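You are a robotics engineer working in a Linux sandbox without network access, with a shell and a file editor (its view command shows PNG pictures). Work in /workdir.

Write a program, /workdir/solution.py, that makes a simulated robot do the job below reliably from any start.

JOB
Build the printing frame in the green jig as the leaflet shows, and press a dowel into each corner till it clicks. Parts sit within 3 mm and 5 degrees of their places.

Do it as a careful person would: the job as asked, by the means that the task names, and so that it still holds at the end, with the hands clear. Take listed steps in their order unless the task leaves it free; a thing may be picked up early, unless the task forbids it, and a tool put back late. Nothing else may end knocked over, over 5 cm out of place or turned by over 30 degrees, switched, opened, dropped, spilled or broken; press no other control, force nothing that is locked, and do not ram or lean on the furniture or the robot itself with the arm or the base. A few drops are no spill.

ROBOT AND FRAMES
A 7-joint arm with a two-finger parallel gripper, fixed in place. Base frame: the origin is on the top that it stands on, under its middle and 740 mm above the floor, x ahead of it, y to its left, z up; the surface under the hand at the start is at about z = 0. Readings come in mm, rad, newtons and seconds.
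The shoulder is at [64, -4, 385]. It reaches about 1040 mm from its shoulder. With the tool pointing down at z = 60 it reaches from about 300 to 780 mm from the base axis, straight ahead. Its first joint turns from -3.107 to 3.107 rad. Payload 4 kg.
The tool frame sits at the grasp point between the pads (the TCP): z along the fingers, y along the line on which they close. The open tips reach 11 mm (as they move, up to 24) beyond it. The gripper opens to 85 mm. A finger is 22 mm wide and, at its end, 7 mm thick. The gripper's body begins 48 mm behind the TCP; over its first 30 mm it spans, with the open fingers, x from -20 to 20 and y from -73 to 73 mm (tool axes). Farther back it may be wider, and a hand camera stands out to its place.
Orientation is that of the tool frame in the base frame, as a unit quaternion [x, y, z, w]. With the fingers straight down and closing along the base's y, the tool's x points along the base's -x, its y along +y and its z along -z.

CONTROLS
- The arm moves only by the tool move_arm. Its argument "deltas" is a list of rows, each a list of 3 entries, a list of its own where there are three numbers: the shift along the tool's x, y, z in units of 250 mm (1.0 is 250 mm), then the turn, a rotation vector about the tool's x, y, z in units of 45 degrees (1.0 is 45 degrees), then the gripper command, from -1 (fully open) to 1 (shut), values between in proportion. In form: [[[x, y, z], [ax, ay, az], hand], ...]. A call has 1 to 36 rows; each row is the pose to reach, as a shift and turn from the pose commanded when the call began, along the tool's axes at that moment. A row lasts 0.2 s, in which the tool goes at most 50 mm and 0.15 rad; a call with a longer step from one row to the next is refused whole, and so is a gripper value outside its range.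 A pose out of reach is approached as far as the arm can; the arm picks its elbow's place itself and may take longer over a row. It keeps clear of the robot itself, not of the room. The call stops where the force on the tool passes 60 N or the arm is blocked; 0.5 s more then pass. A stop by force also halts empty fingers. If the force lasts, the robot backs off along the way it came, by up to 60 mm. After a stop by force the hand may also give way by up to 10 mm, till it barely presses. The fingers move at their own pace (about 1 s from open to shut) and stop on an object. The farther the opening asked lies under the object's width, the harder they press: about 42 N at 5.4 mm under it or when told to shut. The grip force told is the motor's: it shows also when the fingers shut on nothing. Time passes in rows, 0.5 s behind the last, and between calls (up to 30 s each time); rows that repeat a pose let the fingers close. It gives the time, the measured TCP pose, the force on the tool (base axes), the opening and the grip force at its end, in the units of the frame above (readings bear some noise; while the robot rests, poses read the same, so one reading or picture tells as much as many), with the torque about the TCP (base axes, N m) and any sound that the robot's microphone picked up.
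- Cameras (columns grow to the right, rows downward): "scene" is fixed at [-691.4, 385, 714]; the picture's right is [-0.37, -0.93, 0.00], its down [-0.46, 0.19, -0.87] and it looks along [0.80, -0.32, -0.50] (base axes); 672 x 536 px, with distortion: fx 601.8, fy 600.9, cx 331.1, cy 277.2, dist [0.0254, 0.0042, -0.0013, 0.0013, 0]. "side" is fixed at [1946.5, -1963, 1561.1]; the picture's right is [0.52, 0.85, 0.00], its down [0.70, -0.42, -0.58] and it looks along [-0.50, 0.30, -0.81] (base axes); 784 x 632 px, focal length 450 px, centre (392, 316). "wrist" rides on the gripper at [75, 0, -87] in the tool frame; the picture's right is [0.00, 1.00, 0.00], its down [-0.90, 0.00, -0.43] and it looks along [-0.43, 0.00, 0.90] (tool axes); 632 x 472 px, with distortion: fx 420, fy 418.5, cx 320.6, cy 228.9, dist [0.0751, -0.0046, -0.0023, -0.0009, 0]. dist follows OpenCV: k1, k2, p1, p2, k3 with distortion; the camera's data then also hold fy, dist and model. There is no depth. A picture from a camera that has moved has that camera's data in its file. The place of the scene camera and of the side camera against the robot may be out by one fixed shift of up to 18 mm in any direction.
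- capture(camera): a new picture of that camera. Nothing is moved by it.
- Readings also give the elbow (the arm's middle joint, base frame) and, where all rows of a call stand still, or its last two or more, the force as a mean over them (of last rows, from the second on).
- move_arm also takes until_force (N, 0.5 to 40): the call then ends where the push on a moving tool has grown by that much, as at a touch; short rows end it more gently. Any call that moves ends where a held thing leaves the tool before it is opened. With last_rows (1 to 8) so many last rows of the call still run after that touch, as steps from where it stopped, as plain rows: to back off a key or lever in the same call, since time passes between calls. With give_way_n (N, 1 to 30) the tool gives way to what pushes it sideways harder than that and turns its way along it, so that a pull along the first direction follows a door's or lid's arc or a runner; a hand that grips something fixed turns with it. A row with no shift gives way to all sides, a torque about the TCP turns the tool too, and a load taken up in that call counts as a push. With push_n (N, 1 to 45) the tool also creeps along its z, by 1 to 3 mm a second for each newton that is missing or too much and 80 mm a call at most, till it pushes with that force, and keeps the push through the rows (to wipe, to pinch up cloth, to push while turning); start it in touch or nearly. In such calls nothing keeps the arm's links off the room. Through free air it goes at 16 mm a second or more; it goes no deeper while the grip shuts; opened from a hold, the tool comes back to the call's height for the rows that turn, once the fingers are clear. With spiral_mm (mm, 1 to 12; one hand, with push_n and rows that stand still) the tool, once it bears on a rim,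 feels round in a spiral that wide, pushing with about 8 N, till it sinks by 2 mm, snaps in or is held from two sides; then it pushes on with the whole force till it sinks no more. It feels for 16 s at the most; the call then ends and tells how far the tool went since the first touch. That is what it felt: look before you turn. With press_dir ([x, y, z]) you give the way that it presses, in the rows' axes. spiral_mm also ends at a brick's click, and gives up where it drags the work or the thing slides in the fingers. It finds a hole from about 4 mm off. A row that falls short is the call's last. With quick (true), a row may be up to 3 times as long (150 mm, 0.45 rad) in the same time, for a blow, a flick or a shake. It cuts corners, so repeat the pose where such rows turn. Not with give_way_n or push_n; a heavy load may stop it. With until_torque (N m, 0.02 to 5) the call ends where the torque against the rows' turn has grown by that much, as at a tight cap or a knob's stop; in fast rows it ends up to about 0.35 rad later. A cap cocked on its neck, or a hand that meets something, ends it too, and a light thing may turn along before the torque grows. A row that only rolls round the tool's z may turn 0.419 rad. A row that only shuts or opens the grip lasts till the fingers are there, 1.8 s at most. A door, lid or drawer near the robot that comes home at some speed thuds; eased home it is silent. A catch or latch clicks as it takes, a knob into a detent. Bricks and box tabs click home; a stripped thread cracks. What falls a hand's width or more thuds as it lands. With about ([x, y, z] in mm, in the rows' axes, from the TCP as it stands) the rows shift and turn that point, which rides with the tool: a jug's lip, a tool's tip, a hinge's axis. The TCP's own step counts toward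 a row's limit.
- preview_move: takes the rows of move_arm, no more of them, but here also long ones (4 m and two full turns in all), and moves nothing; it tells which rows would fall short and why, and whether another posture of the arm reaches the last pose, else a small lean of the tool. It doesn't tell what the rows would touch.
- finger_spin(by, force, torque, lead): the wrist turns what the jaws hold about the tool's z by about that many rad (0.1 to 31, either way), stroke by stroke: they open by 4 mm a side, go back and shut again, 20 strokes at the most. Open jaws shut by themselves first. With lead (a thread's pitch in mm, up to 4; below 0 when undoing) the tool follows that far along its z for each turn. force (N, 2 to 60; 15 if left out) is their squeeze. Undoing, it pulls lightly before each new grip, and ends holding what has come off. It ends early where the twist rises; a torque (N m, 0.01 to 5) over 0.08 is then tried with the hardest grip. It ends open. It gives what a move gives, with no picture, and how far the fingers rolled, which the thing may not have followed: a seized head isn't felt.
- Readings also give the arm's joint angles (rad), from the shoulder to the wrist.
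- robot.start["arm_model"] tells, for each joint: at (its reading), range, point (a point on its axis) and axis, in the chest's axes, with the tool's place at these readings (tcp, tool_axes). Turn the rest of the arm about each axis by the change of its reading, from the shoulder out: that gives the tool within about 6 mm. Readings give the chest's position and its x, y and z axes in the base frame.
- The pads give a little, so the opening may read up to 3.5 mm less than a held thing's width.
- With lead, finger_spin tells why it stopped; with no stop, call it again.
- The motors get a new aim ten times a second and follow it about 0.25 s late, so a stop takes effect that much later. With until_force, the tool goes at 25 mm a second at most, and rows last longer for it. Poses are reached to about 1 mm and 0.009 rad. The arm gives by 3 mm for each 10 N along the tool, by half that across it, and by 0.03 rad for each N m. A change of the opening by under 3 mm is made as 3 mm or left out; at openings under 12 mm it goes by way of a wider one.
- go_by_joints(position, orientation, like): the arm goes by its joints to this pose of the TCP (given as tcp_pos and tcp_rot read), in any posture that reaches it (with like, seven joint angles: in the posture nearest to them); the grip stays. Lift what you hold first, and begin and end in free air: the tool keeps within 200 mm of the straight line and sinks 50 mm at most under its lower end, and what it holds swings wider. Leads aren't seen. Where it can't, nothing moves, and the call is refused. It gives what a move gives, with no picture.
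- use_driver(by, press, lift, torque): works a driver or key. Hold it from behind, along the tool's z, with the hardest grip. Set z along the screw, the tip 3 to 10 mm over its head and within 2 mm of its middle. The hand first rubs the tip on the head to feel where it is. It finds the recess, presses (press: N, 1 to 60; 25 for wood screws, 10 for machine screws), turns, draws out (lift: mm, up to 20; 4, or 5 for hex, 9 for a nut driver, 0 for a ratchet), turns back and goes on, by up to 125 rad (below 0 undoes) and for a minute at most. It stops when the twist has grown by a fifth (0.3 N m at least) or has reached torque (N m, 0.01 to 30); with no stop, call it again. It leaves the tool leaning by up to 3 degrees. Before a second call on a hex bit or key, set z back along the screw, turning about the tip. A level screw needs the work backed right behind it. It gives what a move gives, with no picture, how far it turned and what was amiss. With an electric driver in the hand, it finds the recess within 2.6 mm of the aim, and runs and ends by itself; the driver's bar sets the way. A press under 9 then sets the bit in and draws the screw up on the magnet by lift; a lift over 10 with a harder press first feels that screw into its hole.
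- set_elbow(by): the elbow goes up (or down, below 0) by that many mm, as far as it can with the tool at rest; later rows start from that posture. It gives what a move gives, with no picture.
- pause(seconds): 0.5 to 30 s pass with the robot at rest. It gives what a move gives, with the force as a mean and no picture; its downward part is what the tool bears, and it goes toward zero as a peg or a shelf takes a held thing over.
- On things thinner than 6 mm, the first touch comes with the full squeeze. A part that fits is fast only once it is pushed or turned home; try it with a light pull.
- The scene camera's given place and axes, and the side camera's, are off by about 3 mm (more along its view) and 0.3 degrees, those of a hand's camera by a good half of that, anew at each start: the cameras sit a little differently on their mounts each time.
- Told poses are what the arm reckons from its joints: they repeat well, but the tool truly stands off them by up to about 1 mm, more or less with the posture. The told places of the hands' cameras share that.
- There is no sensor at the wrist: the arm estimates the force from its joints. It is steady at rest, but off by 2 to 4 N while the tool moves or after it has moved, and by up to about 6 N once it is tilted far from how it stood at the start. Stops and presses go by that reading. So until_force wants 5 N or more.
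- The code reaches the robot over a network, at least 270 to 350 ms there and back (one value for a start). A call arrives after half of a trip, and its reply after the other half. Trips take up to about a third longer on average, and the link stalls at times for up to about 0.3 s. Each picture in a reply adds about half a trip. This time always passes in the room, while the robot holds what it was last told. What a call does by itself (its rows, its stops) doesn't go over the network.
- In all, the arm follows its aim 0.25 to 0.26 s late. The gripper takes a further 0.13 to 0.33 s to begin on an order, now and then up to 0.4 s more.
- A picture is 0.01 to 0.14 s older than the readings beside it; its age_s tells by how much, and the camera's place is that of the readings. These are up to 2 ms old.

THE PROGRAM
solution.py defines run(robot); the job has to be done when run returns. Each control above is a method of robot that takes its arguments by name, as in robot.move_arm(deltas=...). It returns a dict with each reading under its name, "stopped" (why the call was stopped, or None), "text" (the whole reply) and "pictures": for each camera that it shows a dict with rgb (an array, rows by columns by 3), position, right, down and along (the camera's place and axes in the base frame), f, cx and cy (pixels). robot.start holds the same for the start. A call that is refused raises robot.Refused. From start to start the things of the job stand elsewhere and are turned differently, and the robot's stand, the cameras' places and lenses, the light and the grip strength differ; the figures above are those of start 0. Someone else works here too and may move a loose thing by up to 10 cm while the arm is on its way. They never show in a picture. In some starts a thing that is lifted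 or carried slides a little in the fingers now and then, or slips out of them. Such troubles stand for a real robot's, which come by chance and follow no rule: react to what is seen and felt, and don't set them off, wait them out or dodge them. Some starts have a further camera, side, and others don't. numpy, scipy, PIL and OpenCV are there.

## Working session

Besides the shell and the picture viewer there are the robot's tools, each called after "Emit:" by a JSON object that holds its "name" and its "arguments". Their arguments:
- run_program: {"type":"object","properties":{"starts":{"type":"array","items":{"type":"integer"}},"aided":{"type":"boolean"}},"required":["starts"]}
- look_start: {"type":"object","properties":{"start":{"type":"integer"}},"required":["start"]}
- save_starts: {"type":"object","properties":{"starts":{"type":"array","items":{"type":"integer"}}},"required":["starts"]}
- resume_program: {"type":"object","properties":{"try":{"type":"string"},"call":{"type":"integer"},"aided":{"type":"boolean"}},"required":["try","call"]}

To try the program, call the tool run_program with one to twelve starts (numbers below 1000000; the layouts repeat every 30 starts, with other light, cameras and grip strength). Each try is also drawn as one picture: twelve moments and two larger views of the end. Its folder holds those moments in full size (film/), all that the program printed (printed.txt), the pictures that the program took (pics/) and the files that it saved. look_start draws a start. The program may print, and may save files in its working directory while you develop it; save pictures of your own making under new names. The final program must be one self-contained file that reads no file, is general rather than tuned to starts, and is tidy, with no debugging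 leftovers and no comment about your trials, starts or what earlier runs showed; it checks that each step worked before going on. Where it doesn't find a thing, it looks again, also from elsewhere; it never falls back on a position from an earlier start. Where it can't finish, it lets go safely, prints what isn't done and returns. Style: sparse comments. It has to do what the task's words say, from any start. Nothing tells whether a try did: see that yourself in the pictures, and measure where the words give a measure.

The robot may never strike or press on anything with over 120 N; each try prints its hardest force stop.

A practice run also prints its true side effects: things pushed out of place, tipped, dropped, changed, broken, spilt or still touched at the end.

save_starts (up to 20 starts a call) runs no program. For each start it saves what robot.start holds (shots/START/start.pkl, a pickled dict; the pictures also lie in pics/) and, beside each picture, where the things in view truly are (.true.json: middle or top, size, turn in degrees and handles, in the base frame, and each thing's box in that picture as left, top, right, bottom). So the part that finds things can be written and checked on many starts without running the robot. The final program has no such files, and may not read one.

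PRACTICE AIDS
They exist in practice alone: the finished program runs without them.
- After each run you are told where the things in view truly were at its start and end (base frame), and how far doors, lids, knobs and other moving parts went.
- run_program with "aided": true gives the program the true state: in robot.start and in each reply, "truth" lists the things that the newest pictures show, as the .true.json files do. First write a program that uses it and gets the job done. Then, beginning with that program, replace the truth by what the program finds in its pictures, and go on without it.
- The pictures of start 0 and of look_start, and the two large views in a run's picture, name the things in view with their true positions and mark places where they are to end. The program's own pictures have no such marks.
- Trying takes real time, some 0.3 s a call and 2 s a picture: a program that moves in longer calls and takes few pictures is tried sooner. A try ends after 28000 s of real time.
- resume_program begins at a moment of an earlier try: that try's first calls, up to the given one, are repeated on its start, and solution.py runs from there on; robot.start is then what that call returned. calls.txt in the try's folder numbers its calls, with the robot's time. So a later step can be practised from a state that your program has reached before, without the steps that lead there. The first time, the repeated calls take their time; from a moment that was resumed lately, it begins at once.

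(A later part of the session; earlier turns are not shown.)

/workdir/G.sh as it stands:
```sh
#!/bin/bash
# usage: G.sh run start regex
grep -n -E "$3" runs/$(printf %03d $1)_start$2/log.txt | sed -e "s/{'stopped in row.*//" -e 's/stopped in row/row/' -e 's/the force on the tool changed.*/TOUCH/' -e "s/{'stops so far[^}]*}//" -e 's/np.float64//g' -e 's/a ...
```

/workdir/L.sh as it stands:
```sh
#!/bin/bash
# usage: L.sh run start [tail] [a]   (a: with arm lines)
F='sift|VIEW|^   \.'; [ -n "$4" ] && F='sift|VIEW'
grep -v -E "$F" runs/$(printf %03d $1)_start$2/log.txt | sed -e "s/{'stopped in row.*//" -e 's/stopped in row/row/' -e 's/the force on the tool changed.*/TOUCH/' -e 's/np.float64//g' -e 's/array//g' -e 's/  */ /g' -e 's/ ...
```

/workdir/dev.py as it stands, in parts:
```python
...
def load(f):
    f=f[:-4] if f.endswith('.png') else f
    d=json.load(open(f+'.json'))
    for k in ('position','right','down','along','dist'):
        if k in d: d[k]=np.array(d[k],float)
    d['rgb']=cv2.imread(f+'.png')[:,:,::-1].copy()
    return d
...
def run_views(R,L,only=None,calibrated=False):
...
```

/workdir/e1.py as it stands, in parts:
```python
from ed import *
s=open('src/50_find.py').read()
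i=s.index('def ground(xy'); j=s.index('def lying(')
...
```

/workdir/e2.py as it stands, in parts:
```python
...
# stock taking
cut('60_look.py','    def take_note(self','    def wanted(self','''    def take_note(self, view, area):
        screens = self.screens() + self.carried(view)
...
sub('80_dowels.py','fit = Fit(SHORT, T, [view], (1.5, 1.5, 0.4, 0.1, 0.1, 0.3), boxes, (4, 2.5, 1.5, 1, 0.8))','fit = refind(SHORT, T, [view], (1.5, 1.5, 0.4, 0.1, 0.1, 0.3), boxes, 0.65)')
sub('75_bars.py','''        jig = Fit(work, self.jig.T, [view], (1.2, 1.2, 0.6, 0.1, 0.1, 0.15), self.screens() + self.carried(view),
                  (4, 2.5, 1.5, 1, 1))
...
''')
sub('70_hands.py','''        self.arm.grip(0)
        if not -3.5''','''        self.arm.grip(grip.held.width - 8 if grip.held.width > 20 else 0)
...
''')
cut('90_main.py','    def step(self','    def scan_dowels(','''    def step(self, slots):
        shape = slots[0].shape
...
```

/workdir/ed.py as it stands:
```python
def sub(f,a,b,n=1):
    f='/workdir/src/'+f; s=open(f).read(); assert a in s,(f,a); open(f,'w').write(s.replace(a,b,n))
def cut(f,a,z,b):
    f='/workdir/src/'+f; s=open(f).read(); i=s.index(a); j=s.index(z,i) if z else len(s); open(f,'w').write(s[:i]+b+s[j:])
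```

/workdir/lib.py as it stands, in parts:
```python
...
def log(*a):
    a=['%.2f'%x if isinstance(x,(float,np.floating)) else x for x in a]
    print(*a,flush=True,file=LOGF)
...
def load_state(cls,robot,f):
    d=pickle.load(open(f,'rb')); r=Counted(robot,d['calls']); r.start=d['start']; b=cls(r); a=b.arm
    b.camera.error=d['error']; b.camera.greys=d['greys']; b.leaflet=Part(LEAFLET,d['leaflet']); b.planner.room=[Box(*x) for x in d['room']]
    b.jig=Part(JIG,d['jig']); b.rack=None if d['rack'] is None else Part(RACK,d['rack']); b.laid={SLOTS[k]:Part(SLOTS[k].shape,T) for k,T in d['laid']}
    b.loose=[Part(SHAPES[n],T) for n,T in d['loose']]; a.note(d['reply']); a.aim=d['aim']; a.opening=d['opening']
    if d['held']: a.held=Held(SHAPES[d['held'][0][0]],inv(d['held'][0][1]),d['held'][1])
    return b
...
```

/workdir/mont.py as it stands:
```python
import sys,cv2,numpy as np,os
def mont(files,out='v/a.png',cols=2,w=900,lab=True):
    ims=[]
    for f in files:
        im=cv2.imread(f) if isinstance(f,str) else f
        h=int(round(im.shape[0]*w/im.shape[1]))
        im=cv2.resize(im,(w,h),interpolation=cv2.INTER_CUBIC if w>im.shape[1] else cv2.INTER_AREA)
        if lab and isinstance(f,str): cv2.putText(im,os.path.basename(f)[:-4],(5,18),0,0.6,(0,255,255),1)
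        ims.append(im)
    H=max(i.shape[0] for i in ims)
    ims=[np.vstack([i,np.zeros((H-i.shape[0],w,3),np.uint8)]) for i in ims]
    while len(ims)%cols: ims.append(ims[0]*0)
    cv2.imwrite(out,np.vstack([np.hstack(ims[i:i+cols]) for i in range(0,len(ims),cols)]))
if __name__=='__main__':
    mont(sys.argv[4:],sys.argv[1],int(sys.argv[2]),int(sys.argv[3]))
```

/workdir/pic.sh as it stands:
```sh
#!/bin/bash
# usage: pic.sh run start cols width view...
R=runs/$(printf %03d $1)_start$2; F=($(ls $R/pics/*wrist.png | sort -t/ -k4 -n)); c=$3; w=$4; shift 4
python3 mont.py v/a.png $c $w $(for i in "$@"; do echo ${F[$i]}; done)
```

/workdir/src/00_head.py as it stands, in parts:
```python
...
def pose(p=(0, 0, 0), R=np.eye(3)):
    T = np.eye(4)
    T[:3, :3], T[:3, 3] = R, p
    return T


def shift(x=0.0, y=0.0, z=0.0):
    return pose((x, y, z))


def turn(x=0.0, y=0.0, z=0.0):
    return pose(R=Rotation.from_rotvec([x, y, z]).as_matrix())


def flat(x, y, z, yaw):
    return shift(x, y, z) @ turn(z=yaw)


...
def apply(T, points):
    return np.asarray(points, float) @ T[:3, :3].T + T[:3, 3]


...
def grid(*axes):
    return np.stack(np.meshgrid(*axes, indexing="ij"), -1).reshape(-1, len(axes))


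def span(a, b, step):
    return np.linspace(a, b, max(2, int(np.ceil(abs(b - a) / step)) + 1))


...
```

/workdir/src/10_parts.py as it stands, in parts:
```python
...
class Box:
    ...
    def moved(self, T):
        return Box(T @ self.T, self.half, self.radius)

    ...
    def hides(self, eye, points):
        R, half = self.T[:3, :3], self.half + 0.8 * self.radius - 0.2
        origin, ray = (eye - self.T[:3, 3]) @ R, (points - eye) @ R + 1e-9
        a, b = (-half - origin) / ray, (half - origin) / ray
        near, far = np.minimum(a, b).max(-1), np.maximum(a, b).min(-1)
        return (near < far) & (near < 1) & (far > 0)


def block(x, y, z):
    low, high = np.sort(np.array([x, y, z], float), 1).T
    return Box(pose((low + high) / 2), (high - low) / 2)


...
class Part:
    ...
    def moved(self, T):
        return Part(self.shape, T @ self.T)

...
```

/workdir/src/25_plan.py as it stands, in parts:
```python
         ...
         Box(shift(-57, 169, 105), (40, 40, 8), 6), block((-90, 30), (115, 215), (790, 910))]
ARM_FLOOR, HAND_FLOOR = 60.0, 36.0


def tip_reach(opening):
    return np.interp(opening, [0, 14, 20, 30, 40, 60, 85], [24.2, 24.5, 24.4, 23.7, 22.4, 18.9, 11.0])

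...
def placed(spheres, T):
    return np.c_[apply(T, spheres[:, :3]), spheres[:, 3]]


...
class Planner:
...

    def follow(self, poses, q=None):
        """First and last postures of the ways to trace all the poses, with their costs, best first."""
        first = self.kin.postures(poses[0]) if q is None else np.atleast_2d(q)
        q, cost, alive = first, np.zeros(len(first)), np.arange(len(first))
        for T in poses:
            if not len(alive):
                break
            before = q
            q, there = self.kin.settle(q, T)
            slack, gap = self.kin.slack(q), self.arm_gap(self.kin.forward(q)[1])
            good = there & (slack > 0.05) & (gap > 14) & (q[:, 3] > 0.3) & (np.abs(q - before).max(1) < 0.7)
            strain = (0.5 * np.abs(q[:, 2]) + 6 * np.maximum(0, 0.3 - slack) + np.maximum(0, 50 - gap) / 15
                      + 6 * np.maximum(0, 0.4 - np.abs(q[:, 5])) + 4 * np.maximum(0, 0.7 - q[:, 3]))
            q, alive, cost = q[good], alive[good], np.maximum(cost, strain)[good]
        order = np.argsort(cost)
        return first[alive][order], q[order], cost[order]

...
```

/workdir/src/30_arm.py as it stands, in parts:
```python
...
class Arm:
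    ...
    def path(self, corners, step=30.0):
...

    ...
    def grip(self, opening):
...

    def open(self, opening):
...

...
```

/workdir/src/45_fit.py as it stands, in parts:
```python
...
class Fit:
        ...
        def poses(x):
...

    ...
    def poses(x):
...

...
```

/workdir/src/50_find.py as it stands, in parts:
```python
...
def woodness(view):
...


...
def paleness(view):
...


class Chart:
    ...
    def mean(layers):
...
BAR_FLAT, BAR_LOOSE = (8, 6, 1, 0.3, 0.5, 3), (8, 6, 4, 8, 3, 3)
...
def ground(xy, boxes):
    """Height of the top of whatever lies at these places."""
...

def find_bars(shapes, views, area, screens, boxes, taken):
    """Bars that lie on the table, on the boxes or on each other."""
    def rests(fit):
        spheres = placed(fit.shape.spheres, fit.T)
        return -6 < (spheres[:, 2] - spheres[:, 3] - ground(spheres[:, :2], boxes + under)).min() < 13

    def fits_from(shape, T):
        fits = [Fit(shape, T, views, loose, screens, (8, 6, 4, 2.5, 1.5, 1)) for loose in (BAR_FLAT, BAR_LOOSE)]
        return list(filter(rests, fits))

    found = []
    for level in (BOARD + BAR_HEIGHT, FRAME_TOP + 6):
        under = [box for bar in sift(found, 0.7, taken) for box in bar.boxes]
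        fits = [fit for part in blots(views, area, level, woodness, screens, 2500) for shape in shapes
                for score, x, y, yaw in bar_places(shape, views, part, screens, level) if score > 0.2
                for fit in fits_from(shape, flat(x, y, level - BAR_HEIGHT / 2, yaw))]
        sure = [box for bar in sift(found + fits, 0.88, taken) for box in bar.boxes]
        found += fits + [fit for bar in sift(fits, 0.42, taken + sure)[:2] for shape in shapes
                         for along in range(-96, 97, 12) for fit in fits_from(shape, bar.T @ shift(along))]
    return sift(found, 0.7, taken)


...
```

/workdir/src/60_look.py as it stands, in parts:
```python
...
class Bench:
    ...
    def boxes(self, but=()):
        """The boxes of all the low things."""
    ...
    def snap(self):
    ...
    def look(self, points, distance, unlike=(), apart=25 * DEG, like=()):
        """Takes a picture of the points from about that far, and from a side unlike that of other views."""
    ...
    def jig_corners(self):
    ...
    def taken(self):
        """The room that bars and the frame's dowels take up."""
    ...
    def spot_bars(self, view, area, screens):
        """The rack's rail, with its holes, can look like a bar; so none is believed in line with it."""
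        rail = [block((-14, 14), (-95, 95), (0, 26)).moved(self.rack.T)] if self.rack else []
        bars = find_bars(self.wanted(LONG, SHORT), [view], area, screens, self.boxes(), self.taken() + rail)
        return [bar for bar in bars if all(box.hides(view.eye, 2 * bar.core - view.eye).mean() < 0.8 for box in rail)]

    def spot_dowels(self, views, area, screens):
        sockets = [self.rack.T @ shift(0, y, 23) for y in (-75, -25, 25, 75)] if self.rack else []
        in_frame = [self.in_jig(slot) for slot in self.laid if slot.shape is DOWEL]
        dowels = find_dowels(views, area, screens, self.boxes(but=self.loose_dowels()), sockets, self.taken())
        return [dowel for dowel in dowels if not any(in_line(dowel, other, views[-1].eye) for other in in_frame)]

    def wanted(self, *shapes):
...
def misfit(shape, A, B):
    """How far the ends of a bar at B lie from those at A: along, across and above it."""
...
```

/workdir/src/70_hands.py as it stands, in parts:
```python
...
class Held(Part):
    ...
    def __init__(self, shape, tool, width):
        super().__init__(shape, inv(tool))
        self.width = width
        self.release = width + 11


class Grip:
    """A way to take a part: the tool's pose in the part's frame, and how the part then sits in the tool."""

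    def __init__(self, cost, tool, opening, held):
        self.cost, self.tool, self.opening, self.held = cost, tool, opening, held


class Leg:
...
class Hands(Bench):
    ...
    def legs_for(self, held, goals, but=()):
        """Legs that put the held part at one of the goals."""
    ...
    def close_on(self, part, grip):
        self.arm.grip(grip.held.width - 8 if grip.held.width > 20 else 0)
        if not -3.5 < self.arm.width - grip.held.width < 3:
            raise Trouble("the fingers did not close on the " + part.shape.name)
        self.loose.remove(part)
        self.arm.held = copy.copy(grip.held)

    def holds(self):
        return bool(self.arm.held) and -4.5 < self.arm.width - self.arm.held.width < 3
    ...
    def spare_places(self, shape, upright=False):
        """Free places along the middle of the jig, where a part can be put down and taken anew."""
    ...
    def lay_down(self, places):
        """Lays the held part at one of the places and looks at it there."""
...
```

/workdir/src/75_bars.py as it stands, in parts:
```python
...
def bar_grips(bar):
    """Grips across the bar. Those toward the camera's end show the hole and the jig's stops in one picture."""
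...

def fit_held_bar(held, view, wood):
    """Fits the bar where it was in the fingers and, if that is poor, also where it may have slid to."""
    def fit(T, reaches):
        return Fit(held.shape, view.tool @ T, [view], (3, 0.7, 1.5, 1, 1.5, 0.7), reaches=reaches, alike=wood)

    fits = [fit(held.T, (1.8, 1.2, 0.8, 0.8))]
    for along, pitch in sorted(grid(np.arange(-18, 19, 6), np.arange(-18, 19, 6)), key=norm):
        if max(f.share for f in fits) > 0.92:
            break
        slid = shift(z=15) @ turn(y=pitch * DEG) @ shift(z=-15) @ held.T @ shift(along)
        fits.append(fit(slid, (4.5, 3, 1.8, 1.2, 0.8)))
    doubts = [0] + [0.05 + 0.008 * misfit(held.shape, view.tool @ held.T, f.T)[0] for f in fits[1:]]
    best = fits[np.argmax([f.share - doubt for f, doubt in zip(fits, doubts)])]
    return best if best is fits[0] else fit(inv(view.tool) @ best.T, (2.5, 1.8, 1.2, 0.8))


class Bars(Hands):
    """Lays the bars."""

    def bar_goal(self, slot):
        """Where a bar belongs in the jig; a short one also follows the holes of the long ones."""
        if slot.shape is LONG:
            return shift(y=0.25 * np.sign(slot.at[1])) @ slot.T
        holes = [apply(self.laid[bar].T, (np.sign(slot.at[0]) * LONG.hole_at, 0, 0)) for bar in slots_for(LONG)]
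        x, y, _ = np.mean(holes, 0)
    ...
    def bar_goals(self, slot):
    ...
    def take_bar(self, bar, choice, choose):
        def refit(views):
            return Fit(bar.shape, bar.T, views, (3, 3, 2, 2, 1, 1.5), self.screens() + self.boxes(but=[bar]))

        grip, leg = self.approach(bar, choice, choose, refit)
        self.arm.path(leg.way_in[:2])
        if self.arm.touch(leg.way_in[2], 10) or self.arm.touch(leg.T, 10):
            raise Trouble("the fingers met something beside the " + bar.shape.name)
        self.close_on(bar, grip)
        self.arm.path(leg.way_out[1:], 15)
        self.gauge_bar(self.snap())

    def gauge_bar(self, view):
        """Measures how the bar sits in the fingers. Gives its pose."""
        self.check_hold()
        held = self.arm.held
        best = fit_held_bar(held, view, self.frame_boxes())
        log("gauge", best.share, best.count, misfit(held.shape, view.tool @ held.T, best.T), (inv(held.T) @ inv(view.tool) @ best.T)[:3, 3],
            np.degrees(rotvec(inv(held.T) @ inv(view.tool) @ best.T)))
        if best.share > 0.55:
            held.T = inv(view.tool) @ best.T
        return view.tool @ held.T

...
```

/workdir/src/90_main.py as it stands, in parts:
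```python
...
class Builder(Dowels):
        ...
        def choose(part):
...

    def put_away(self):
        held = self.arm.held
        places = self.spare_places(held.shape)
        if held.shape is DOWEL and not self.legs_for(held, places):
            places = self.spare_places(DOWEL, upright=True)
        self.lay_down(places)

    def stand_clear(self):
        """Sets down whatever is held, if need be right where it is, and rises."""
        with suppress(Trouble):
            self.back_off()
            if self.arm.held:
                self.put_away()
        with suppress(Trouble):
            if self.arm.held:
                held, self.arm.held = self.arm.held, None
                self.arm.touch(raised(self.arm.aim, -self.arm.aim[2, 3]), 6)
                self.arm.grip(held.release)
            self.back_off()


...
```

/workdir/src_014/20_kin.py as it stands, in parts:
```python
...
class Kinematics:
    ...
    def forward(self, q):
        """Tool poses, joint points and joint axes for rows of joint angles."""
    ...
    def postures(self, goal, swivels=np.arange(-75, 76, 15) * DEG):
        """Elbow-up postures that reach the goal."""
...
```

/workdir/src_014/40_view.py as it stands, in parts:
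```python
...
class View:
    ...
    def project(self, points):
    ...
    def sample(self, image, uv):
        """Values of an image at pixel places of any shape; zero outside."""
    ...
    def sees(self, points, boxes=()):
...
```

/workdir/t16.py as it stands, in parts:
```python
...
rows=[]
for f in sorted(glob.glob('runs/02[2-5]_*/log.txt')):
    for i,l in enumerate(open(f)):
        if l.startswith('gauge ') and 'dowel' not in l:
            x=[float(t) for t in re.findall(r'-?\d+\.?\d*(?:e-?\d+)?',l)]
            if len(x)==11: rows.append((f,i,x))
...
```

```bash
cd /workdir; ./G.sh 25 53 'TROUBLE|=====|VIEW|^loose (long|short)|^check|inspect' | sed -n 1,110p | cut -c1-110
```

```text
5:VIEW 1 [-77.07 428.77 485.85] axis [-0.48 -0.2 -0.86] w 85.20
7:VIEW 2 [144.4 450.26 516.02] axis [-0.26 0.1 -0.96] w 85.20
9:VIEW 3 [410.8 288.63 516.32] axis [-0.11 0.26 -0.96] w 85.20
11:VIEW 4 [510.28 -2.84 516.61] axis [0.1 0.26 -0.96] w 85.20
13:VIEW 5 [401.22 -288.13 515.65] axis [0.26 0.11 -0.96] w 85.20
19:VIEW 6 [145.59 382.58 342.12] axis [-0.47 0.2 -0.86] w 85.20
26:VIEW 7 [-12.32 467.12 366.61] axis [0.19 -0.2 -0.96] w 85.20
30:VIEW 8 [163. 483.29 234.04] axis [-0.62 -0.14 -0.78] w 85.20
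37:VIEW 9 [-145.78 361.95 350.39] axis [-0.37 -0.37 -0.85] w 85.20
377:loose long bar [-309.34 273.48 18.72] [157.57 1.61 -4.78]
378:loose long bar [-174.78 287.67 19.29] [138.83 0.18 0.51]
383:VIEW 10 [-10.65 -290.95 179.47] axis [0. 0.28 -0.96] w 85.20
384:loose long bar [-309.34 273.48 18.72] [157.57 1.61 -4.78]
385:loose long bar [-174.78 287.67 19.29] [138.83 0.18 0.51]
389:VIEW 11 [247.13 590.82 298.] axis [0.11 0.26 -0.96] w 85.20
535:loose long bar [-309.34 273.48 18.72] [157.57 1.61 -4.78]
536:loose long bar [-174.78 287.67 19.29] [138.83 0.18 0.51]
537:loose short bar [316.44 697.32 18.14] [143.96 0.06 0.08]
538:loose short bar [258.91 636.59 18.54] [129.67 0.07 0.01]
543:VIEW 12 [270.86 -73.26 161.31] axis [-0.37 0.37 -0.85] w 85.20
548:loose long bar [-309.34 273.48 18.72] [157.57 1.61 -4.78]
549:loose long bar [-174.78 287.67 19.29] [138.83 0.18 0.51]
550:loose short bar [316.44 697.32 18.14] [143.96 0.06 0.08]
551:loose short bar [258.91 636.59 18.54] [129.67 0.07 0.01]
552:===== long bar [([0. , -86. , 32.9]), ([0. , 86. , 32.9])]
559:VIEW 13 [-216.65 324.75 120.61] axis [-0.01 -0.01 -1.] w 46.40
566:VIEW 14 [-216.74 384.79 118.89] axis [-0. -0.01 -1.] w 28.00
570:VIEW 15 [123.65 413.15 135.] axis [-0. -0. -1.] w 28.00
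573:VIEW 16 [124.57 413.83 72.69] axis [-0. -0. -1.] w 28.00
578:VIEW 17 [125.62 414.27 71.2] axis [-0. -0. -1.] w 28.00
585:VIEW 18 [126.27 414.57 54.22] axis [0. 0. -1.] w 28.00
594:VIEW 19 [49.09 410.91 329.73] axis [0.01 -0.02 -1.] w 84.80
595:inspect jig 0.92 [24.5 435.06 0.04] 45.00
596:check long bar 0.99 [0.43 0.71 0.37] [0.43 -86.49 33.25]
597:===== long bar [([0. , 86. , 32.9])]
600:TROUBLE there is no way for the arm
604:VIEW 20 [48.96 410.88 330.03] axis [0.01 -0.02 -1.] w 84.80
605:inspect jig 0.90 [24.42 435.02 0.07] 45.00
606:check long bar 0.99 [0.44 0.78 0.41] [0.44 -86.52 33.27]
873:loose long bar [-309.34 273.48 18.72] [157.57 1.61 -4.78]
874:loose short bar [316.44 697.32 18.14] [143.96 0.06 0.08]
875:loose short bar [258.91 636.59 18.54] [129.67 0.07 0.01]
876:loose long bar [121.89 335.53 17.99] [44.98 0.03 -2.73]
877:loose short bar [238.46 526.81 36.98] [130.14 -1.02 7.01]
878:loose short bar [24.4 240.27 38.9] [44.96 0. -0.]
882:VIEW 21 [-179.43 402.14 239.3] axis [-0.51 -0.51 -0.69] w 84.80
1059:loose short bar [316.44 697.32 18.14] [143.96 0.06 0.08]
1060:loose short bar [258.91 636.59 18.54] [129.67 0.07 0.01]
1061:loose long bar [121.89 335.53 17.99] [44.98 0.03 -2.73]
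1062:loose short bar [238.46 526.81 36.98] [130.14 -1.02 7.01]
1063:loose short bar [24.4 240.27 38.9] [44.96 0. -0.]
1064:loose long bar [-308.76 273.46 18.41] [157.49 1.61 -5.19]
1065:===== long bar [([0. , 86. , 32.9])]
1069:TROUBLE there is no way for the arm
1075:VIEW 22 [48.87 411.07 329.85] axis [0.01 -0.02 -1.] w 84.80
1076:inspect jig 0.89 [24.25 434.84 0.17] 44.96
1077:check long bar 0.99 [0.45 0.68 0.47] [0.45 -86.47 33.34]
1282:loose short bar [316.44 697.32 18.14] [143.96 0.06 0.08]
1283:loose short bar [258.91 636.59 18.54] [129.67 0.07 0.01]
1284:loose long bar [121.89 335.53 17.99] [44.98 0.03 -2.73]
1285:loose short bar [24.4 240.27 38.9] [44.96 0. -0.]
1286:loose long bar [-308.76 273.46 18.41] [157.49 1.61 -5.19]
1287:loose short bar [265.16 738.94 38.91] [39.65 0.02 -0.]
1288:loose short bar [238.79 527.4 35.58] [130.4 -1.52 6.72]
1290:VIEW 23 [-153.09 391.24 302.43] axis [0.02 -0.01 -1.] w 84.80
1405:loose short bar [316.44 697.32 18.14] [143.96 0.06 0.08]
1406:loose short bar [258.91 636.59 18.54] [129.67 0.07 0.01]
1407:loose long bar [121.89 335.53 17.99] [44.98 0.03 -2.73]
1408:loose short bar [24.4 240.27 38.9] [44.96 0. -0.]
1409:loose short bar [265.16 738.94 38.91] [39.65 0.02 -0.]
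1410:loose short bar [238.79 527.4 35.58] [130.4 -1.52 6.72]
1411:loose long bar [-308.84 273.55 19.4] [157.61 1.63 -4.77]
1414:VIEW 24 [-179.12 402.09 238.4] axis [-0.51 -0.51 -0.69] w 84.80
1612:loose short bar [316.44 697.32 18.14] [143.96 0.06 0.08]
1613:loose short bar [258.91 636.59 18.54] [129.67 0.07 0.01]
1614:loose long bar [121.89 335.53 17.99] [44.98 0.03 -2.73]
1615:loose short bar [24.4 240.27 38.9] [44.96 0. -0.]
1616:loose short bar [265.16 738.94 38.91] [39.65 0.02 -0.]
1617:loose short bar [238.79 527.4 35.58] [130.4 -1.52 6.72]
1618:loose long bar [-309.06 272.2 16.52] [156.94 0.57 -2.37]
1619:===== long bar [([0. , 86. , 32.9])]
1627:VIEW 25 [-349.79 284.34 119.5] axis [-0.51 0.25 -0.82] w 46.00
1634:VIEW 26 [-353.11 281.37 119.56] axis [-0.48 0.28 -0.83] w 28.00
1638:VIEW 27 [-7.93 525.47 136.13] axis [0.4 0.4 -0.82] w 28.00
1641:VIEW 28 [-8.23 524.79 73.23] axis [0.4 0.4 -0.82] w 28.00
1646:VIEW 29 [-6.31 525.61 73.33] axis [0.4 0.4 -0.82] w 28.00
1651:VIEW 30 [-6.43 526.86 56.42] axis [0.4 0.4 -0.82] w 28.00
1660:VIEW 31 [48.95 411.14 329.02] axis [0.01 -0.01 -1.] w 85.20
1661:inspect jig 0.77 [24.38 434.84 0.27] 44.99
1662:check long bar 0.99 [0.54 0.73 0.56] [0.54 -86.52 33.41]
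1663:check long bar 1.00 [0.79 0.61 0.77] [0.79 86.44 33.65]
1664:===== short bar [([-136. , 0. , 32.9]), ([136. , 0. , 32.9])]
1676:VIEW 32 [229.47 555.49 137.04] axis [-0.11 -0.06 -0.99] w 46.40
1678:TROUBLE the short bar is not where it was
1682:VIEW 33 [-0.29 458.74 330.01] axis [-0.02 0.02 -1.] w 85.20
1683:inspect jig 0.86 [24.36 435.33 0.13] 44.97
1684:check long bar 0.99 [0.48 0.86 0.37] [0.48 -86.56 33.23]
1685:check long bar 0.99 [0.69 0.53 0.52] [0.69 86.52 33.42]
1742:loose short bar [316.44 697.32 18.14] [143.96 0.06 0.08]
1743:loose short bar [258.91 636.59 18.54] [129.67 0.07 0.01]
1744:loose short bar [265.16 738.94 38.91] [39.65 0.02 -0.]
1747:VIEW 34 [246.61 512.58 300.05] axis [-0.11 0.26 -0.96] w 85.20
1822:loose short bar [265.16 738.94 38.91] [39.65 0.02 -0.]
1823:===== short bar [([-136. , 0. , 32.9]), ([136. , 0. , 32.9])]
1828:VIEW 35 [239.62 718.32 141.62] axis [0.16 0.13 -0.98] w 46.40
1830:TROUBLE the short bar is not where it was
1834:VIEW 36 [184.61 498.4 279.58] axis [-0.62 -0.14 -0.77] w 85.20
1835:inspect jig 0.79 [24.71 434.97 0.6] 45.03
1836:check long bar 0.91 [0.39 0.64 1.23] [0.39 -86.4 33.92]
1837:check long bar 0.98 [0.58 0.49 1.2] [0.58 86.48 33.93]
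```

```bash
cd /workdir; ./pic.sh 25 53 3 632 9 20 21 23 32 35; ./L.sh 25 53 3000 a | grep -n -B6 'no way' | cut -c1-140
```

```text
96- . 177.20 [49.1 410.5 329.4] [0.02 -0.02 -1.] F [-0.1 -0.4 -1.1] w 84.80 
97-inspect jig 0.92 [24.5 435.06 0.04] 45.00
98-check long bar 0.99 [0.43 0.71 0.37] [0.43 -86.49 33.25]
99-===== long bar [([0. , 86. , 32.9])]
100-choose [-309.34 273.48 18.72] ((2.4), (0.0), 28.0, (46.0), ([-56. , 0. , 20.84]), ([0.06, 0.07, -1.]), 13)
101- . 182.00 [49.2 410.6 329.2] [0.02 -0.02 -1.] F [-0.1 -0.4 -1.1] w 46.00 
102:TROUBLE there is no way for the arm
--
130-loose short bar [24.4 240.27 38.9] [44.96 0. -0.]
131-loose long bar [-308.76 273.46 18.41] [157.49 1.61 -5.19]
132-===== long bar [([0. , 86. , 32.9])]
133-choose [121.89 335.53 17.99] None
134-choose [-308.76 273.46 18.41] ((3.0), (0.5), 28.0, (46.0), ([-54.63, 0. , 11.5]), ([0.25, -0.01, -0.97]), 23)
135- . 255.80 [-179.7 402.1 239.2] [-0.51 -0.51 -0.69] F [-0.8 0.2 -0.4] w 46.00 
136:TROUBLE there is no way for the arm
--
489- . 786.30 [40.3 445.8 45.3] [-0.58 -0.4 -0.71] F [0.1 0.7 1.3] w 26.00 row 3: TOUCH
490-touch at True [0.49 0.26 -0.76] 0.31
491- . 788.00 [40.5 445.9 45.5] [-0.58 -0.4 -0.71] F [0.6 0.8 1.9] w 10.00 
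492- . 790.80 [39.9 445.5 126.1] [-0.58 -0.4 -0.71] F [-0.8 1. 0.4] w 10.00 
493- . 794.50 [163.4 543.7 134.8] [-0. 0.06 -1.] F [0. -0.3 -0.5] w 10.00 
494- . 797.60 [60.6 615.2 142.9] [-0.22 0.48 -0.85] F [0.1 1.6 0.1] w 10.00 
495:refused it found no way there; nothing moved 0.98 [1.21 0.87 -0.35 2. 2.18 -0.65 2.57]
```

View /workdir/v/a.png

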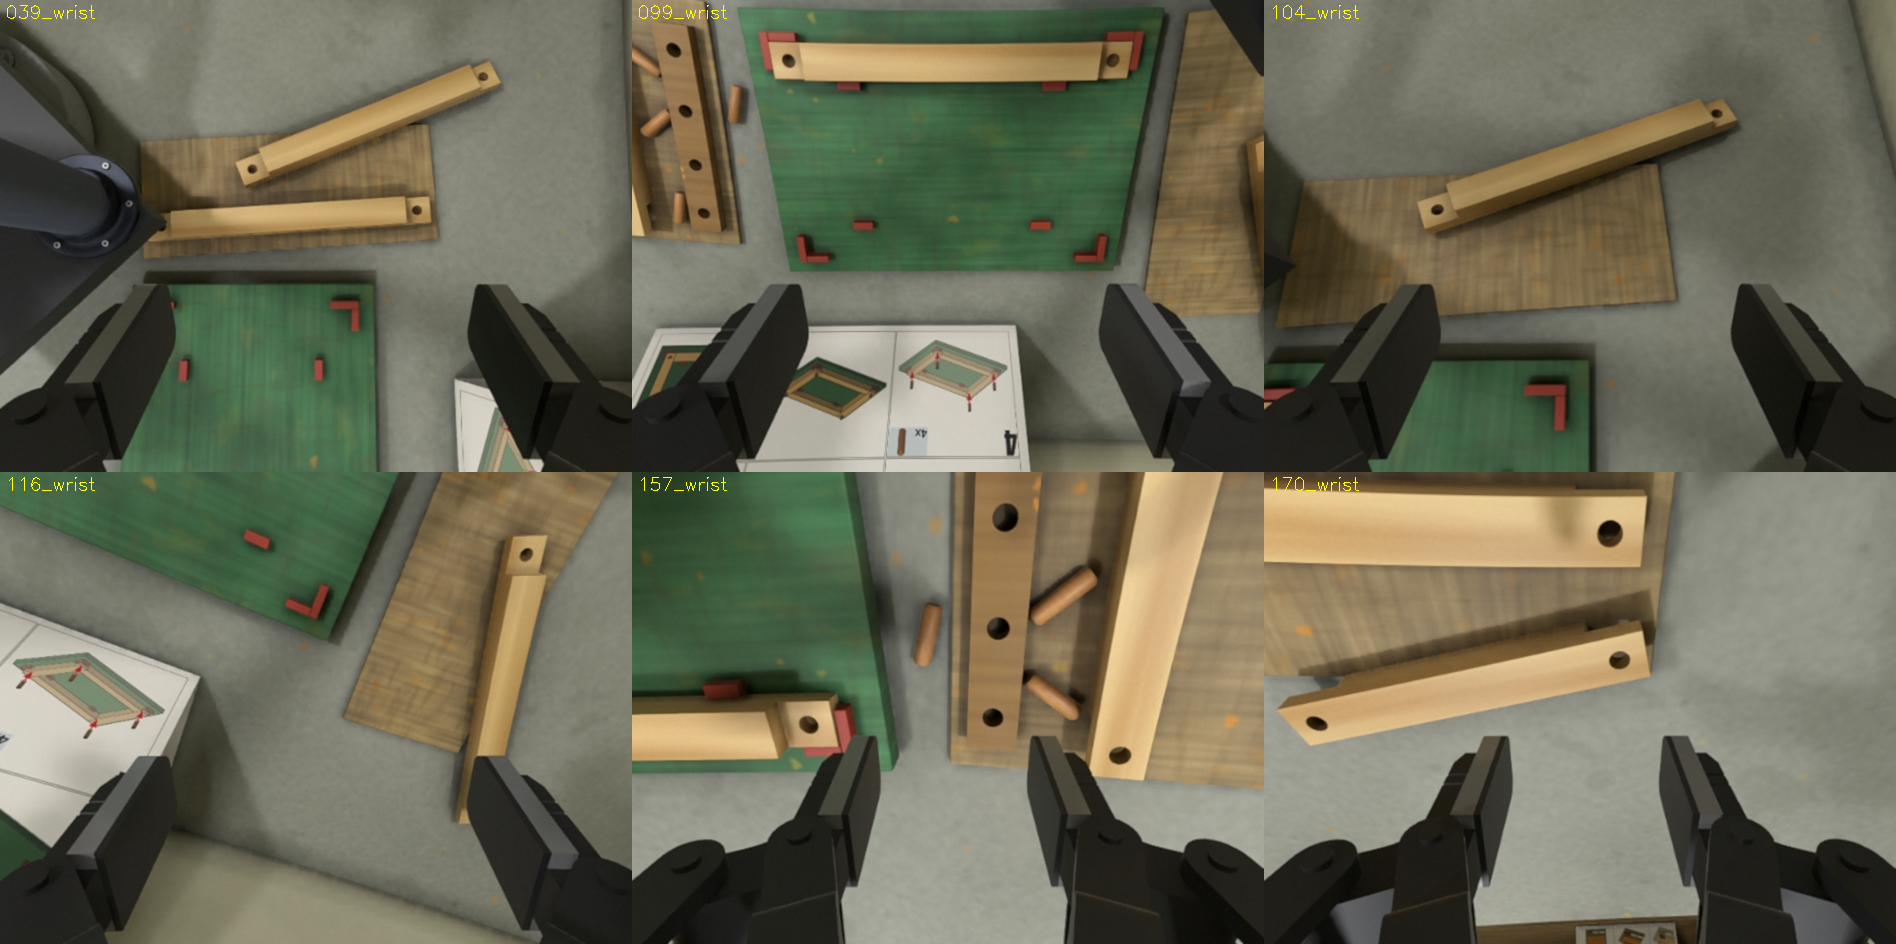

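```bash
cd /workdir; cat > t17.py <<'EOF'
import dev,pickle,re
L={}; exec(open('lib.py').read(),L); globals().update({k:v for k,v in L.items() if not k.startswith('__')})
class R: pass
d=pickle.load(open('runs/025_start53/state_bars.pkl','rb')); r=R(); r.start=d['start']; r.Refused=Exception
b=load_state(Builder,r,'runs/025_start53/state_bars.pkl')
b.laid={k:v for k,v in list(b.laid.items())[:1]}
bar=Part(LONG,pose((-309.34,273.48,18.72),Rotation.from_euler('ZYX',[157.57,1.61,-4.78],degrees=True).as_matrix()))
b.loose=[bar]
c=b.choose(bar,bar_grips(bar),lambda h:b.bar_goals(SLOTS[1]))
for q,k in zip(c[2].first,c[2].cost): print(q,k,b.arm.kin.forward(q)[1][0][[3,5]].round().tolist())
EOF
python3 t17.py
```

```text
   . 0.00 [ 18.6 459.6 329.3] [ 0.  0. -1.] F [0. 0. 0.] w 85.20  {'arm_model': {'at': [1.57778, 0.43389, -0.11833, 1.5612, 0.0548, 1.14965, 1.43466], 'range': [[-3.05433, 3.05433], [-2.19911, 2.19911], [-3.05433, 3.05433], [0.03491, 2.53073], [-3.05433, 3.05433], [-2.04204, 2.04204], [-3.05433, 3.05433]], 'point': [[60.0, 0.0, -128.3], [65.4, 0.0, 0.0], [71.1, 88.5, 190.9], [64.2, 176.2, 382.1], [31.9, 363.9, 297.3], [18.6, 459.7, 254.0], [18.5, 459.7, 86.5]], 'axis': [[0.0, 0.0, 1.0], [-1.0, -0.007, 0.0], [0.0029, -0.4203, -0.9074], [-0.9922, -0.1141, 0.0496], [0.1244, -0.9042, 0.4086], [-0.9906, -0.1365, -0.0004], [-0.0004, -0.0002, 1.0]], 'slides': [False, False, False, False, False, False, False], 'tcp': [18.5, 459.7, -55.5], 'tool_axes': [[-1.0, -0.0007, -0.0003], [-0.0007, 1.0, 0.0002], [0.0004, 0.0002, -1.0]]}}
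   . 625.20 [ -0.5 458.8 329.8] [-0.02  0.02 -1.  ] F [ 1.1 -0.2 -1.1] w 85.20  
choose [-309.34  273.48   18.72] (np.float64(2.4), np.float64(0.0), 28.0, np.float64(46.0), array([-56.  ,   0.  ,  20.84]), array([ 0.06,  0.07, -1.  ]), 13)
[ 2.99  0.93  0.67  1.62 -0.6   0.83  0.65] 2.4544919685585467 [[-274.0, 58.0, 635.0], [-382.0, 267.0, 426.0]]
[ 2.99  0.93  0.67  1.61  2.54 -0.83 -2.5 ] 2.570018549028207 [[-274.0, 58.0, 634.0], [-383.0, 267.0, 426.0]]
[ 2.81  0.86  0.35  1.61 -0.26  0.74  0.37] 2.3792394115565427 [[-240.0, 111.0, 659.0], [-383.0, 267.0, 426.0]]
[ 2.81  0.86  0.35  1.61  2.88 -0.74 -2.77] 3.1337489534993503 [[-240.0, 110.0, 658.0], [-383.0, 267.0, 426.0]]
```

```bash
cd /workdir; cat > t18.py <<'EOF'
import dev,pickle,re,sys,glob,json
from multiprocessing import Pool
L={}; exec(open('lib.py').read(),L); globals().update({k:v for k,v in L.items() if not k.startswith('__')})
def job(R):
    items=[]; seen=set(); view=0
    for l in open(R+'/log.txt'):
        if l.startswith('VIEW'): view=int(l.split()[1])
        if l.startswith('loose') and 'bar' in l and l not in seen:
            seen.add(l); x=[float(t) for t in re.findall(r'-?\d+\.?\d*',l)]
            items.append((view,LONG if 'long' in l else SHORT,pose(x[:3],Rotation.from_euler('ZYX',x[3:],degrees=True).as_matrix())))
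    cam,V=dev.run_views(R,L,only=[i for v,_,_ in items for i in (v,v-1)],calibrated=True); out=[]
    for v,shape,T in items:
        fs=[Fit(shape,T,[V[i]],(.1,.1,.1,.1,.1,.1),STAND,(1,)) for i in (v,v-1)]
        f=max(fs,key=lambda f:f.count); w=f.views[0]; p=Part(shape,T)
        top=apply(T,grid(span(-.3,.3,.05)*shape.length,[-8,0,8],[12])); s=w.sees(top,STAND); uv=w.project(top)[s]
        e=shape.edges[f.hits[0]]; hole=(np.hypot(np.abs(e[:,0,0])-shape.hole_at,e[:,0,1])<6).sum()
        out.append('%s v%d %s %s share %.2f n %d vis %.2f hole %d wood %.2f pale %.2f'%(R[5:],v,shape.name[:5],T[:3,3].round(),f.share,f.count,w.sees(p.core,STAND).mean(),hole,
             w.sample(woodness(w),uv).mean() if len(uv) else -1,w.sample(paleness(w),uv).mean() if len(uv) else -9))
    return out
if __name__=='__main__':
    with Pool(4) as P:
        for o in P.map(job,[os.path.dirname(f) for f in sorted(glob.glob('runs/02[2-5]_*/log.txt'))]): print(*o,sep='\n')
EOF
nproc; python3 t18.py > o3.txt 2>o3.err; wc -l o3.txt; tail -3 o3.err; awk '{n=NF; if ($(n-10)<0.85 || $(n-6)<0.9 || $(n-4)<15 || $(n-2)<0.9 || $n<0.3) print}' o3.txt
```

```text
2
121 o3.txt
022_start0 v11 short [658. 252.  17.] share 1.00 n 119 vis 0.89 hole 20 wood 1.00 pale 0.68
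022_start3 v9 long  [ 72. 320.  20.] share 1.00 n 171 vis 0.89 hole 20 wood 1.00 pale 0.58
022_start3 v9 long  [  8. 329.  21.] share 0.99 n 180 vis 0.89 hole 20 wood 1.00 pale 0.55awk: cmd. line:1: (FILENAME=o3.txt FNR=17) fatal: attempt to access field -10
```

```bash
cd /workdir; grep share o3.txt | awk '{n=NF; if ($(n-10)<0.9 || $(n-6)<0.85 || $(n-4)<15 || $(n-2)<0.9 || $n<0.35) print}'; grep -c share o3.txt
```

```text
024_start36 v9 long  [ 84. 322.  21.] share 0.82 n 145 vis 1.00 hole 20 wood 1.00 pale 0.64
024_start37 v18 short [300. 537.  38.] share 0.76 n 83 vis 0.78 hole 20 wood 0.94 pale 0.28
024_start37 v28 short [300. 537.  38.] share 0.78 n 86 vis 0.78 hole 20 wood 0.94 pale 0.27
024_start40 v9 long  [-12. 316.  18.] share 0.95 n 178 vis 1.00 hole 20 wood 1.00 pale 0.21
024_start40 v42 short [536. 247.  38.] share 0.78 n 118 vis 1.00 hole 20 wood 1.00 pale 0.27
024_start41 v18 short [ 20. 269.  18.] share 0.56 n 85 vis 0.78 hole 0 wood 1.00 pale 0.29
024_start41 v24 long  [ 14. 343.  19.] share 0.89 n 198 vis 1.00 hole 40 wood 1.00 pale 0.65
024_start43 v9 long  [-11. 351.  18.] share 0.99 n 237 vis 1.00 hole 40 wood 1.00 pale 0.28
024_start44 v9 long  [-20. 359.  20.] share 0.76 n 201 vis 1.00 hole 21 wood 1.00 pale 0.45
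025_start36 v9 long  [ 84. 322.  23.] share 0.87 n 157 vis 1.00 hole 20 wood 1.00 pale 0.64
025_start44 v9 long  [-20. 359.  21.] share 0.76 n 202 vis 1.00 hole 22 wood 1.00 pale 0.45
025_start49 v9 long  [ 14. 326.  30.] share 0.81 n 188 vis 1.00 hole 21 wood 1.00 pale 0.35
025_start49 v27 short [594. 400.  18.] share 1.01 n 167 vis 1.00 hole 40 wood 0.87 pale 0.53
025_start49 v51 short [665. 190.  16.] share 1.00 n 170 vis 1.00 hole 40 wood 0.47 pale 0.51
025_start51 v11 short [657. 324.  19.] share 0.97 n 167 vis 1.00 hole 37 wood 0.83 pale 0.60
025_start53 v9 long  [-175.  288.   19.] share 0.85 n 168 vis 1.00 hole 21 wood 1.00 pale 0.62
025_start53 v20 long  [122. 336.  18.] share 0.90 n 86 vis 0.00 hole 0 wood 0.00 pale -0.11
025_start53 v20 short [238. 527.  37.] share 0.82 n 91 vis 0.78 hole 20 wood 0.99 pale 0.32
025_start53 v20 short [ 24. 240.  39.] share 0.76 n 37 vis 0.00 hole 0 wood 0.00 pale -0.23
025_start53 v22 short [265. 739.  39.] share 0.96 n 11 vis 0.00 hole 0 wood -1.00 pale -9.00
025_start53 v22 short [239. 527.  36.] share 0.82 n 91 vis 0.78 hole 20 wood 0.99 pale 0.37
025_start53 v23 long  [-309.  274.   19.] share 0.98 n 154 vis 0.67 hole 20 wood 1.00 pale 0.63
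025_start54 v9 long  [343. 110.  18.] share 0.83 n 187 vis 1.00 hole 40 wood 1.00 pale 0.56
025_start54 v10 short [ 713. -232.   42.] share 0.75 n 91 vis 0.89 hole 20 wood 0.85 pale 0.27
025_start55 v9 long  [108. 356.  19.] share 0.88 n 205 vis 1.00 hole 31 wood 1.00 pale 0.59
025_start56 v11 short [555. 351.  34.] share 0.71 n 92 vis 0.94 hole 20 wood 0.90 pale 0.27
025_start56 v19 long  [ 88. 327.  19.] share 0.64 n 131 vis 1.00 hole 1 wood 1.00 pale 0.55
025_start57 v10 short [606. 272.  38.] share 0.73 n 87 vis 0.78 hole 17 wood 0.87 pale 0.18
120
```

```bash
cd /workdir; grep -h TROUBLE runs/*/log.txt | sort | uniq -c | sort -rn; ls runs | wc -l; grep -l -E 'TROUBLE.*(slipped|left the)' runs/*/log.txt; grep -h -o -E "'heard': [^}]*" runs/02*/log.txt | sort | uniq -c | sort -rn | head
```

```text
     80 TROUBLE the long bar did not go into its place
     63 TROUBLE the dowel is not where it was
     28 TROUBLE no grip reaches the dowel
     23 TROUBLE there is no place to put the dowel down
     16 TROUBLE the fingers did not close on the dowel
     11 TROUBLE there is no place to put the long bar down
      7 TROUBLE there is no way for the arm
      6 TROUBLE the short bar is not where it was
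      6 TROUBLE no grip reaches a dowel
      4 TROUBLE the dowel slipped out of the fingers
      3 TROUBLE the long bar slipped out of the fingers
      2 TROUBLE the short bar slipped out of the fingers
      2 TROUBLE the dowel does not stand where it was set
      2 TROUBLE the dowel did not go into its hole
      1 TROUBLE the short bar did not go into its place
      1 TROUBLE the long bar cannot be laid in this grip
      1 TROUBLE the fingers did not close on the short bar
      1 TROUBLE the dowel did not click
      1 TROUBLE no grip reaches the short bar
      1 TROUBLE a move was stopped
75
runs/018_start1/log.txt
runs/021_start20/log.txt
runs/021_start4/log.txt
runs/024_start43/log.txt
runs/024_start45/log.txt
runs/024_start47/log.txt
     82 'heard': 'snap'
      7 'heard': 'snap', 'stops so far': '1, the hardest at 60 N'
      4 'heard': 'snap', 'stops so far': '1, the hardest at 61 N'
      2 'heard': 'snap', 'stops so far': '1, the hardest at 61 N', 'stopped in row 3': 'the force on the tool passed its limit at 61 N (the readings are from after the stop); the commanded pose is now the measured one'
      2 'heard': 'snap', 'stops so far': '1, the hardest at 60 N', 'stopped in row 4': 'the force on the tool passed its limit at 60 N (the readings are from after the stop); the commanded pose is now the measured one'
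      2 'heard': 'snap', 'stops so far': '1, the hardest at 60 N', 'stopped in row 3': 'the force on the tool passed its limit at 60 N (the readings are from after the stop); the commanded pose is now the measured one'
```

```bash
cd /workdir; cp -r src src_025; cat > e3.py <<'EOF'
from ed import *
# far side of the mast
sub('25_plan.py','''ARM_FLOOR, HAND_FLOOR = 60.0, 36.0
''','''ARM_FLOOR, HAND_FLOOR = 60.0, 36.0

# The arm cannot get round the camera's mast into postures that cross this fence.
FENCE = block((0, 330), (-1, 1), (0, 1000)).moved(flat(-59, 169, 0, 215 * DEG))
''')
sub('25_plan.py','''        first = self.kin.postures(poses[0]) if q is None else np.atleast_2d(q)
''','''        first = self.kin.postures(poses[0]) if q is None else np.atleast_2d(q)
        first = first[[not self.behind_mast(posture) for posture in first]]
''')
sub('25_plan.py','''    def follow(self, poses, q=None):''','''    def behind_mast(self, q):
        shoulder, elbow, wrist = self.kin.forward(q)[1][0, 1::2]
        return bool(FENCE.hides(elbow, np.array([shoulder, wrist])).any())

    def follow(self, poses, q=None):''')
# ghosts
sub('50_find.py','''def find_bars(shapes, views, area, screens, boxes, taken):
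    """Bars that lie on the table, on the boxes or on each other."""
    def rests(fit):
        spheres = placed(fit.shape.spheres, fit.T)
        return -6 < (spheres[:, 2] - spheres[:, 3] - ground(spheres[:, :2], boxes + under)).min() < 13

    def fits_from(shape, T):
        fits = [Fit(shape, T, views, loose, screens, (8, 6, 4, 2.5, 1.5, 1)) for loose in (BAR_FLAT, BAR_LOOSE)]
        return list(filter(rests, fits))

    found = []
''','''def find_bars(shapes, view, area, screens, boxes, taken, decoys):
    """Bars that lie on the table, on the boxes or on each other. One in line with a decoy has to fit well."""
    def credible(fit):
        spheres, core = placed(fit.shape.spheres, fit.T), Part(fit.shape, fit.T).core
        gap = (spheres[:, 2] - spheres[:, 3] - ground(spheres[:, :2], boxes + under)).min()
        doubtful = any(box.hides(view.eye, 2 * core - view.eye).mean() > 0.3 for box in decoys)
        return -6 < gap < 13 and view.sees(core, screens).mean() > 0.4 and (fit.share > 0.88 or not doubtful)

    def fits_from(shape, T):
        fits = [Fit(shape, T, views, loose, screens, (8, 6, 4, 2.5, 1.5, 1)) for loose in (BAR_FLAT, BAR_LOOSE)]
        return list(filter(credible, fits))

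    found, views = [], [view]
''')
cut('60_look.py','''        """The rack's rail, with its holes''','''    def spot_dowels''','''        """The rack's rail, with its holes, can look like a bar."""
        rail = [block((-14, 14), (-95, 95), (0, 26)).moved(self.rack.T)] if self.rack else []
        return find_bars(self.wanted(LONG, SHORT), view, area, screens, self.boxes(), self.taken() + rail, rail)

''')
# held bar
cut('75_bars.py','def fit_held_bar','class Bars','''def fit_held_bar(held, view, wood):
    """Fits the bar where it was in the fingers and, if that is poor, also where it may have slid to."""
    def fit(T, reaches):
        return Fit(held.shape, view.tool @ T, [view], (3, 0.7, 1.5, 1, 1.5, 0.7), reaches=reaches, alike=wood)

    def merit(fit):
        doubt = 0.008 * misfit(held.shape, view.tool @ held.T, fit.T)[0]
        return fit.share * min(1, fit.count / 60) - doubt if held.can_be(inv(view.tool) @ fit.T) else -1

    best = first = fit(held.T, (1.8, 1.2, 0.8, 0.8))
    for along, pitch in sorted(grid(np.arange(-18, 19, 6), np.arange(-18, 19, 6)), key=norm):
        if best.share > 0.92 and merit(best) > 0.7:
            break
        slid = fit(shift(z=15) @ turn(y=pitch * DEG) @ shift(z=-15) @ held.T @ shift(along), (4.5, 3, 1.8, 1.2, 0.8))
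        if merit(slid) > merit(best) + 0.05 * (best is first):
            best = slid
    return best if best is first else max(best, fit(inv(view.tool) @ best.T, (2.5, 1.8, 1.2, 0.8)), key=merit)


''')
sub('75_bars.py','''        self.gauge_bar(self.snap())

    def gauge_bar(self, view):
        """Measures how the bar sits in the fingers. Gives its pose."""''','''        self.gauge_bar(self.snap(), 0.85)

    def gauge_bar(self, view, least=0.55):
        """Measures how the bar sits in the fingers, where it fits at least that well. Gives its pose."""''')
sub('75_bars.py','''        if best.share > 0.55:
''','''        if best.share > least and held.can_be(inv(view.tool) @ best.T):
''')
sub('70_hands.py','''        self.release = width + 11
''','''        self.release = width + 11
        self.planned, self.source = self.T, None

    def can_be(self, T):
        """Whether a bar can have got there: it slides and tips between the pads, but does not roll or rise."""
        D = inv(self.planned) @ T
        pads = apply(inv(self.planned), 15 * UP)
        _, aside, up = pads - apply(inv(D), pads)
        return abs(D[1, 2]) < 4 * DEG and abs(D[1, 0]) < 3 * DEG and abs(aside) < 3.5 and up < 5
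''')
sub('70_hands.py','''        self.arm.held = copy.copy(grip.held)
''','''        self.arm.held = copy.copy(grip.held)
        self.arm.held.source = self.arm.aim @ grip.held.T
''')
cut('90_main.py','    def put_away','    def stand_clear','''    def put_away(self):
        """Lays the held part at a spare place, else back where it came from."""
        held = self.arm.held
        (self.gauge_dowel if held.shape is DOWEL else self.gauge_bar)(self.look(self.jig_corners(), 400))
        choices = [self.spare_places(held.shape), self.spare_places(DOWEL, upright=True) * (held.shape is DOWEL)]
        self.lay_down(next((places for places in choices if self.legs_for(held, places)), [held.source]))

''')
EOF
python3 e3.py; python3 t17.py | tail -5; python3 t15.py
```

```text
   . 0.00 [ 18.6 459.6 329.3] [ 0.  0. -1.] F [0. 0. 0.] w 85.20  {'arm_model': {'at': [1.57778, 0.43389, -0.11833, 1.5612, 0.0548, 1.14965, 1.43466], 'range': [[-3.05433, 3.05433], [-2.19911, 2.19911], [-3.05433, 3.05433], [0.03491, 2.53073], [-3.05433, 3.05433], [-2.04204, 2.04204], [-3.05433, 3.05433]], 'point': [[60.0, 0.0, -128.3], [65.4, 0.0, 0.0], [71.1, 88.5, 190.9], [64.2, 176.2, 382.1], [31.9, 363.9, 297.3], [18.6, 459.7, 254.0], [18.5, 459.7, 86.5]], 'axis': [[0.0, 0.0, 1.0], [-1.0, -0.007, 0.0], [0.0029, -0.4203, -0.9074], [-0.9922, -0.1141, 0.0496], [0.1244, -0.9042, 0.4086], [-0.9906, -0.1365, -0.0004], [-0.0004, -0.0002, 1.0]], 'slides': [False, False, False, False, False, False, False], 'tcp': [18.5, 459.7, -55.5], 'tool_axes': [[-1.0, -0.0007, -0.0003], [-0.0007, 1.0, 0.0002], [0.0004, 0.0002, -1.0]]}}
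   . 625.20 [ -0.5 458.8 329.8] [-0.02  0.02 -1.  ] F [ 1.1 -0.2 -1.1] w 85.20  
choose [-309.34  273.48   18.72] (np.float64(4.0), np.float64(0.5), 28.0, np.float64(46.0), array([-54.92,   0.  ,  34.79]), array([-0.14,  0.14, -0.98]), 21)
[ 1.71  1.32 -1.45  2.19 -1.5  -1.33 -1.16] 3.4774593421544147 [[13.0, 404.0, 494.0], [-215.0, 198.0, 426.0]]
[ 1.71  1.32 -1.45  2.19  1.64  1.33  1.98] 3.479033941921955 [[13.0, 404.0, 494.0], [-215.0, 198.0, 426.0]]
0.7553956834532374 39 [ 1.8  -0.34  4.89] [ 0.03 -2.13  0.34]
0.6241610738255033 33 [ 1.55 -0.19  4.51] [ 0.98 -2.1   0.52]
best 0.9153439153439153 61 [ 0.44  1.24 -2.31] [-0.26 -0.71  0.32]
0.7553956834532374 39 [ 1.8  -0.35  4.87] [ 0.04 -2.14  0.34]
0.684931506849315 35 [ 1.54 -0.22  4.56] [ 0.62 -2.    0.5 ]
best 0.9259259259259259 62 [ 0.44  1.23 -2.34] [-0.28 -0.73  0.32]
```

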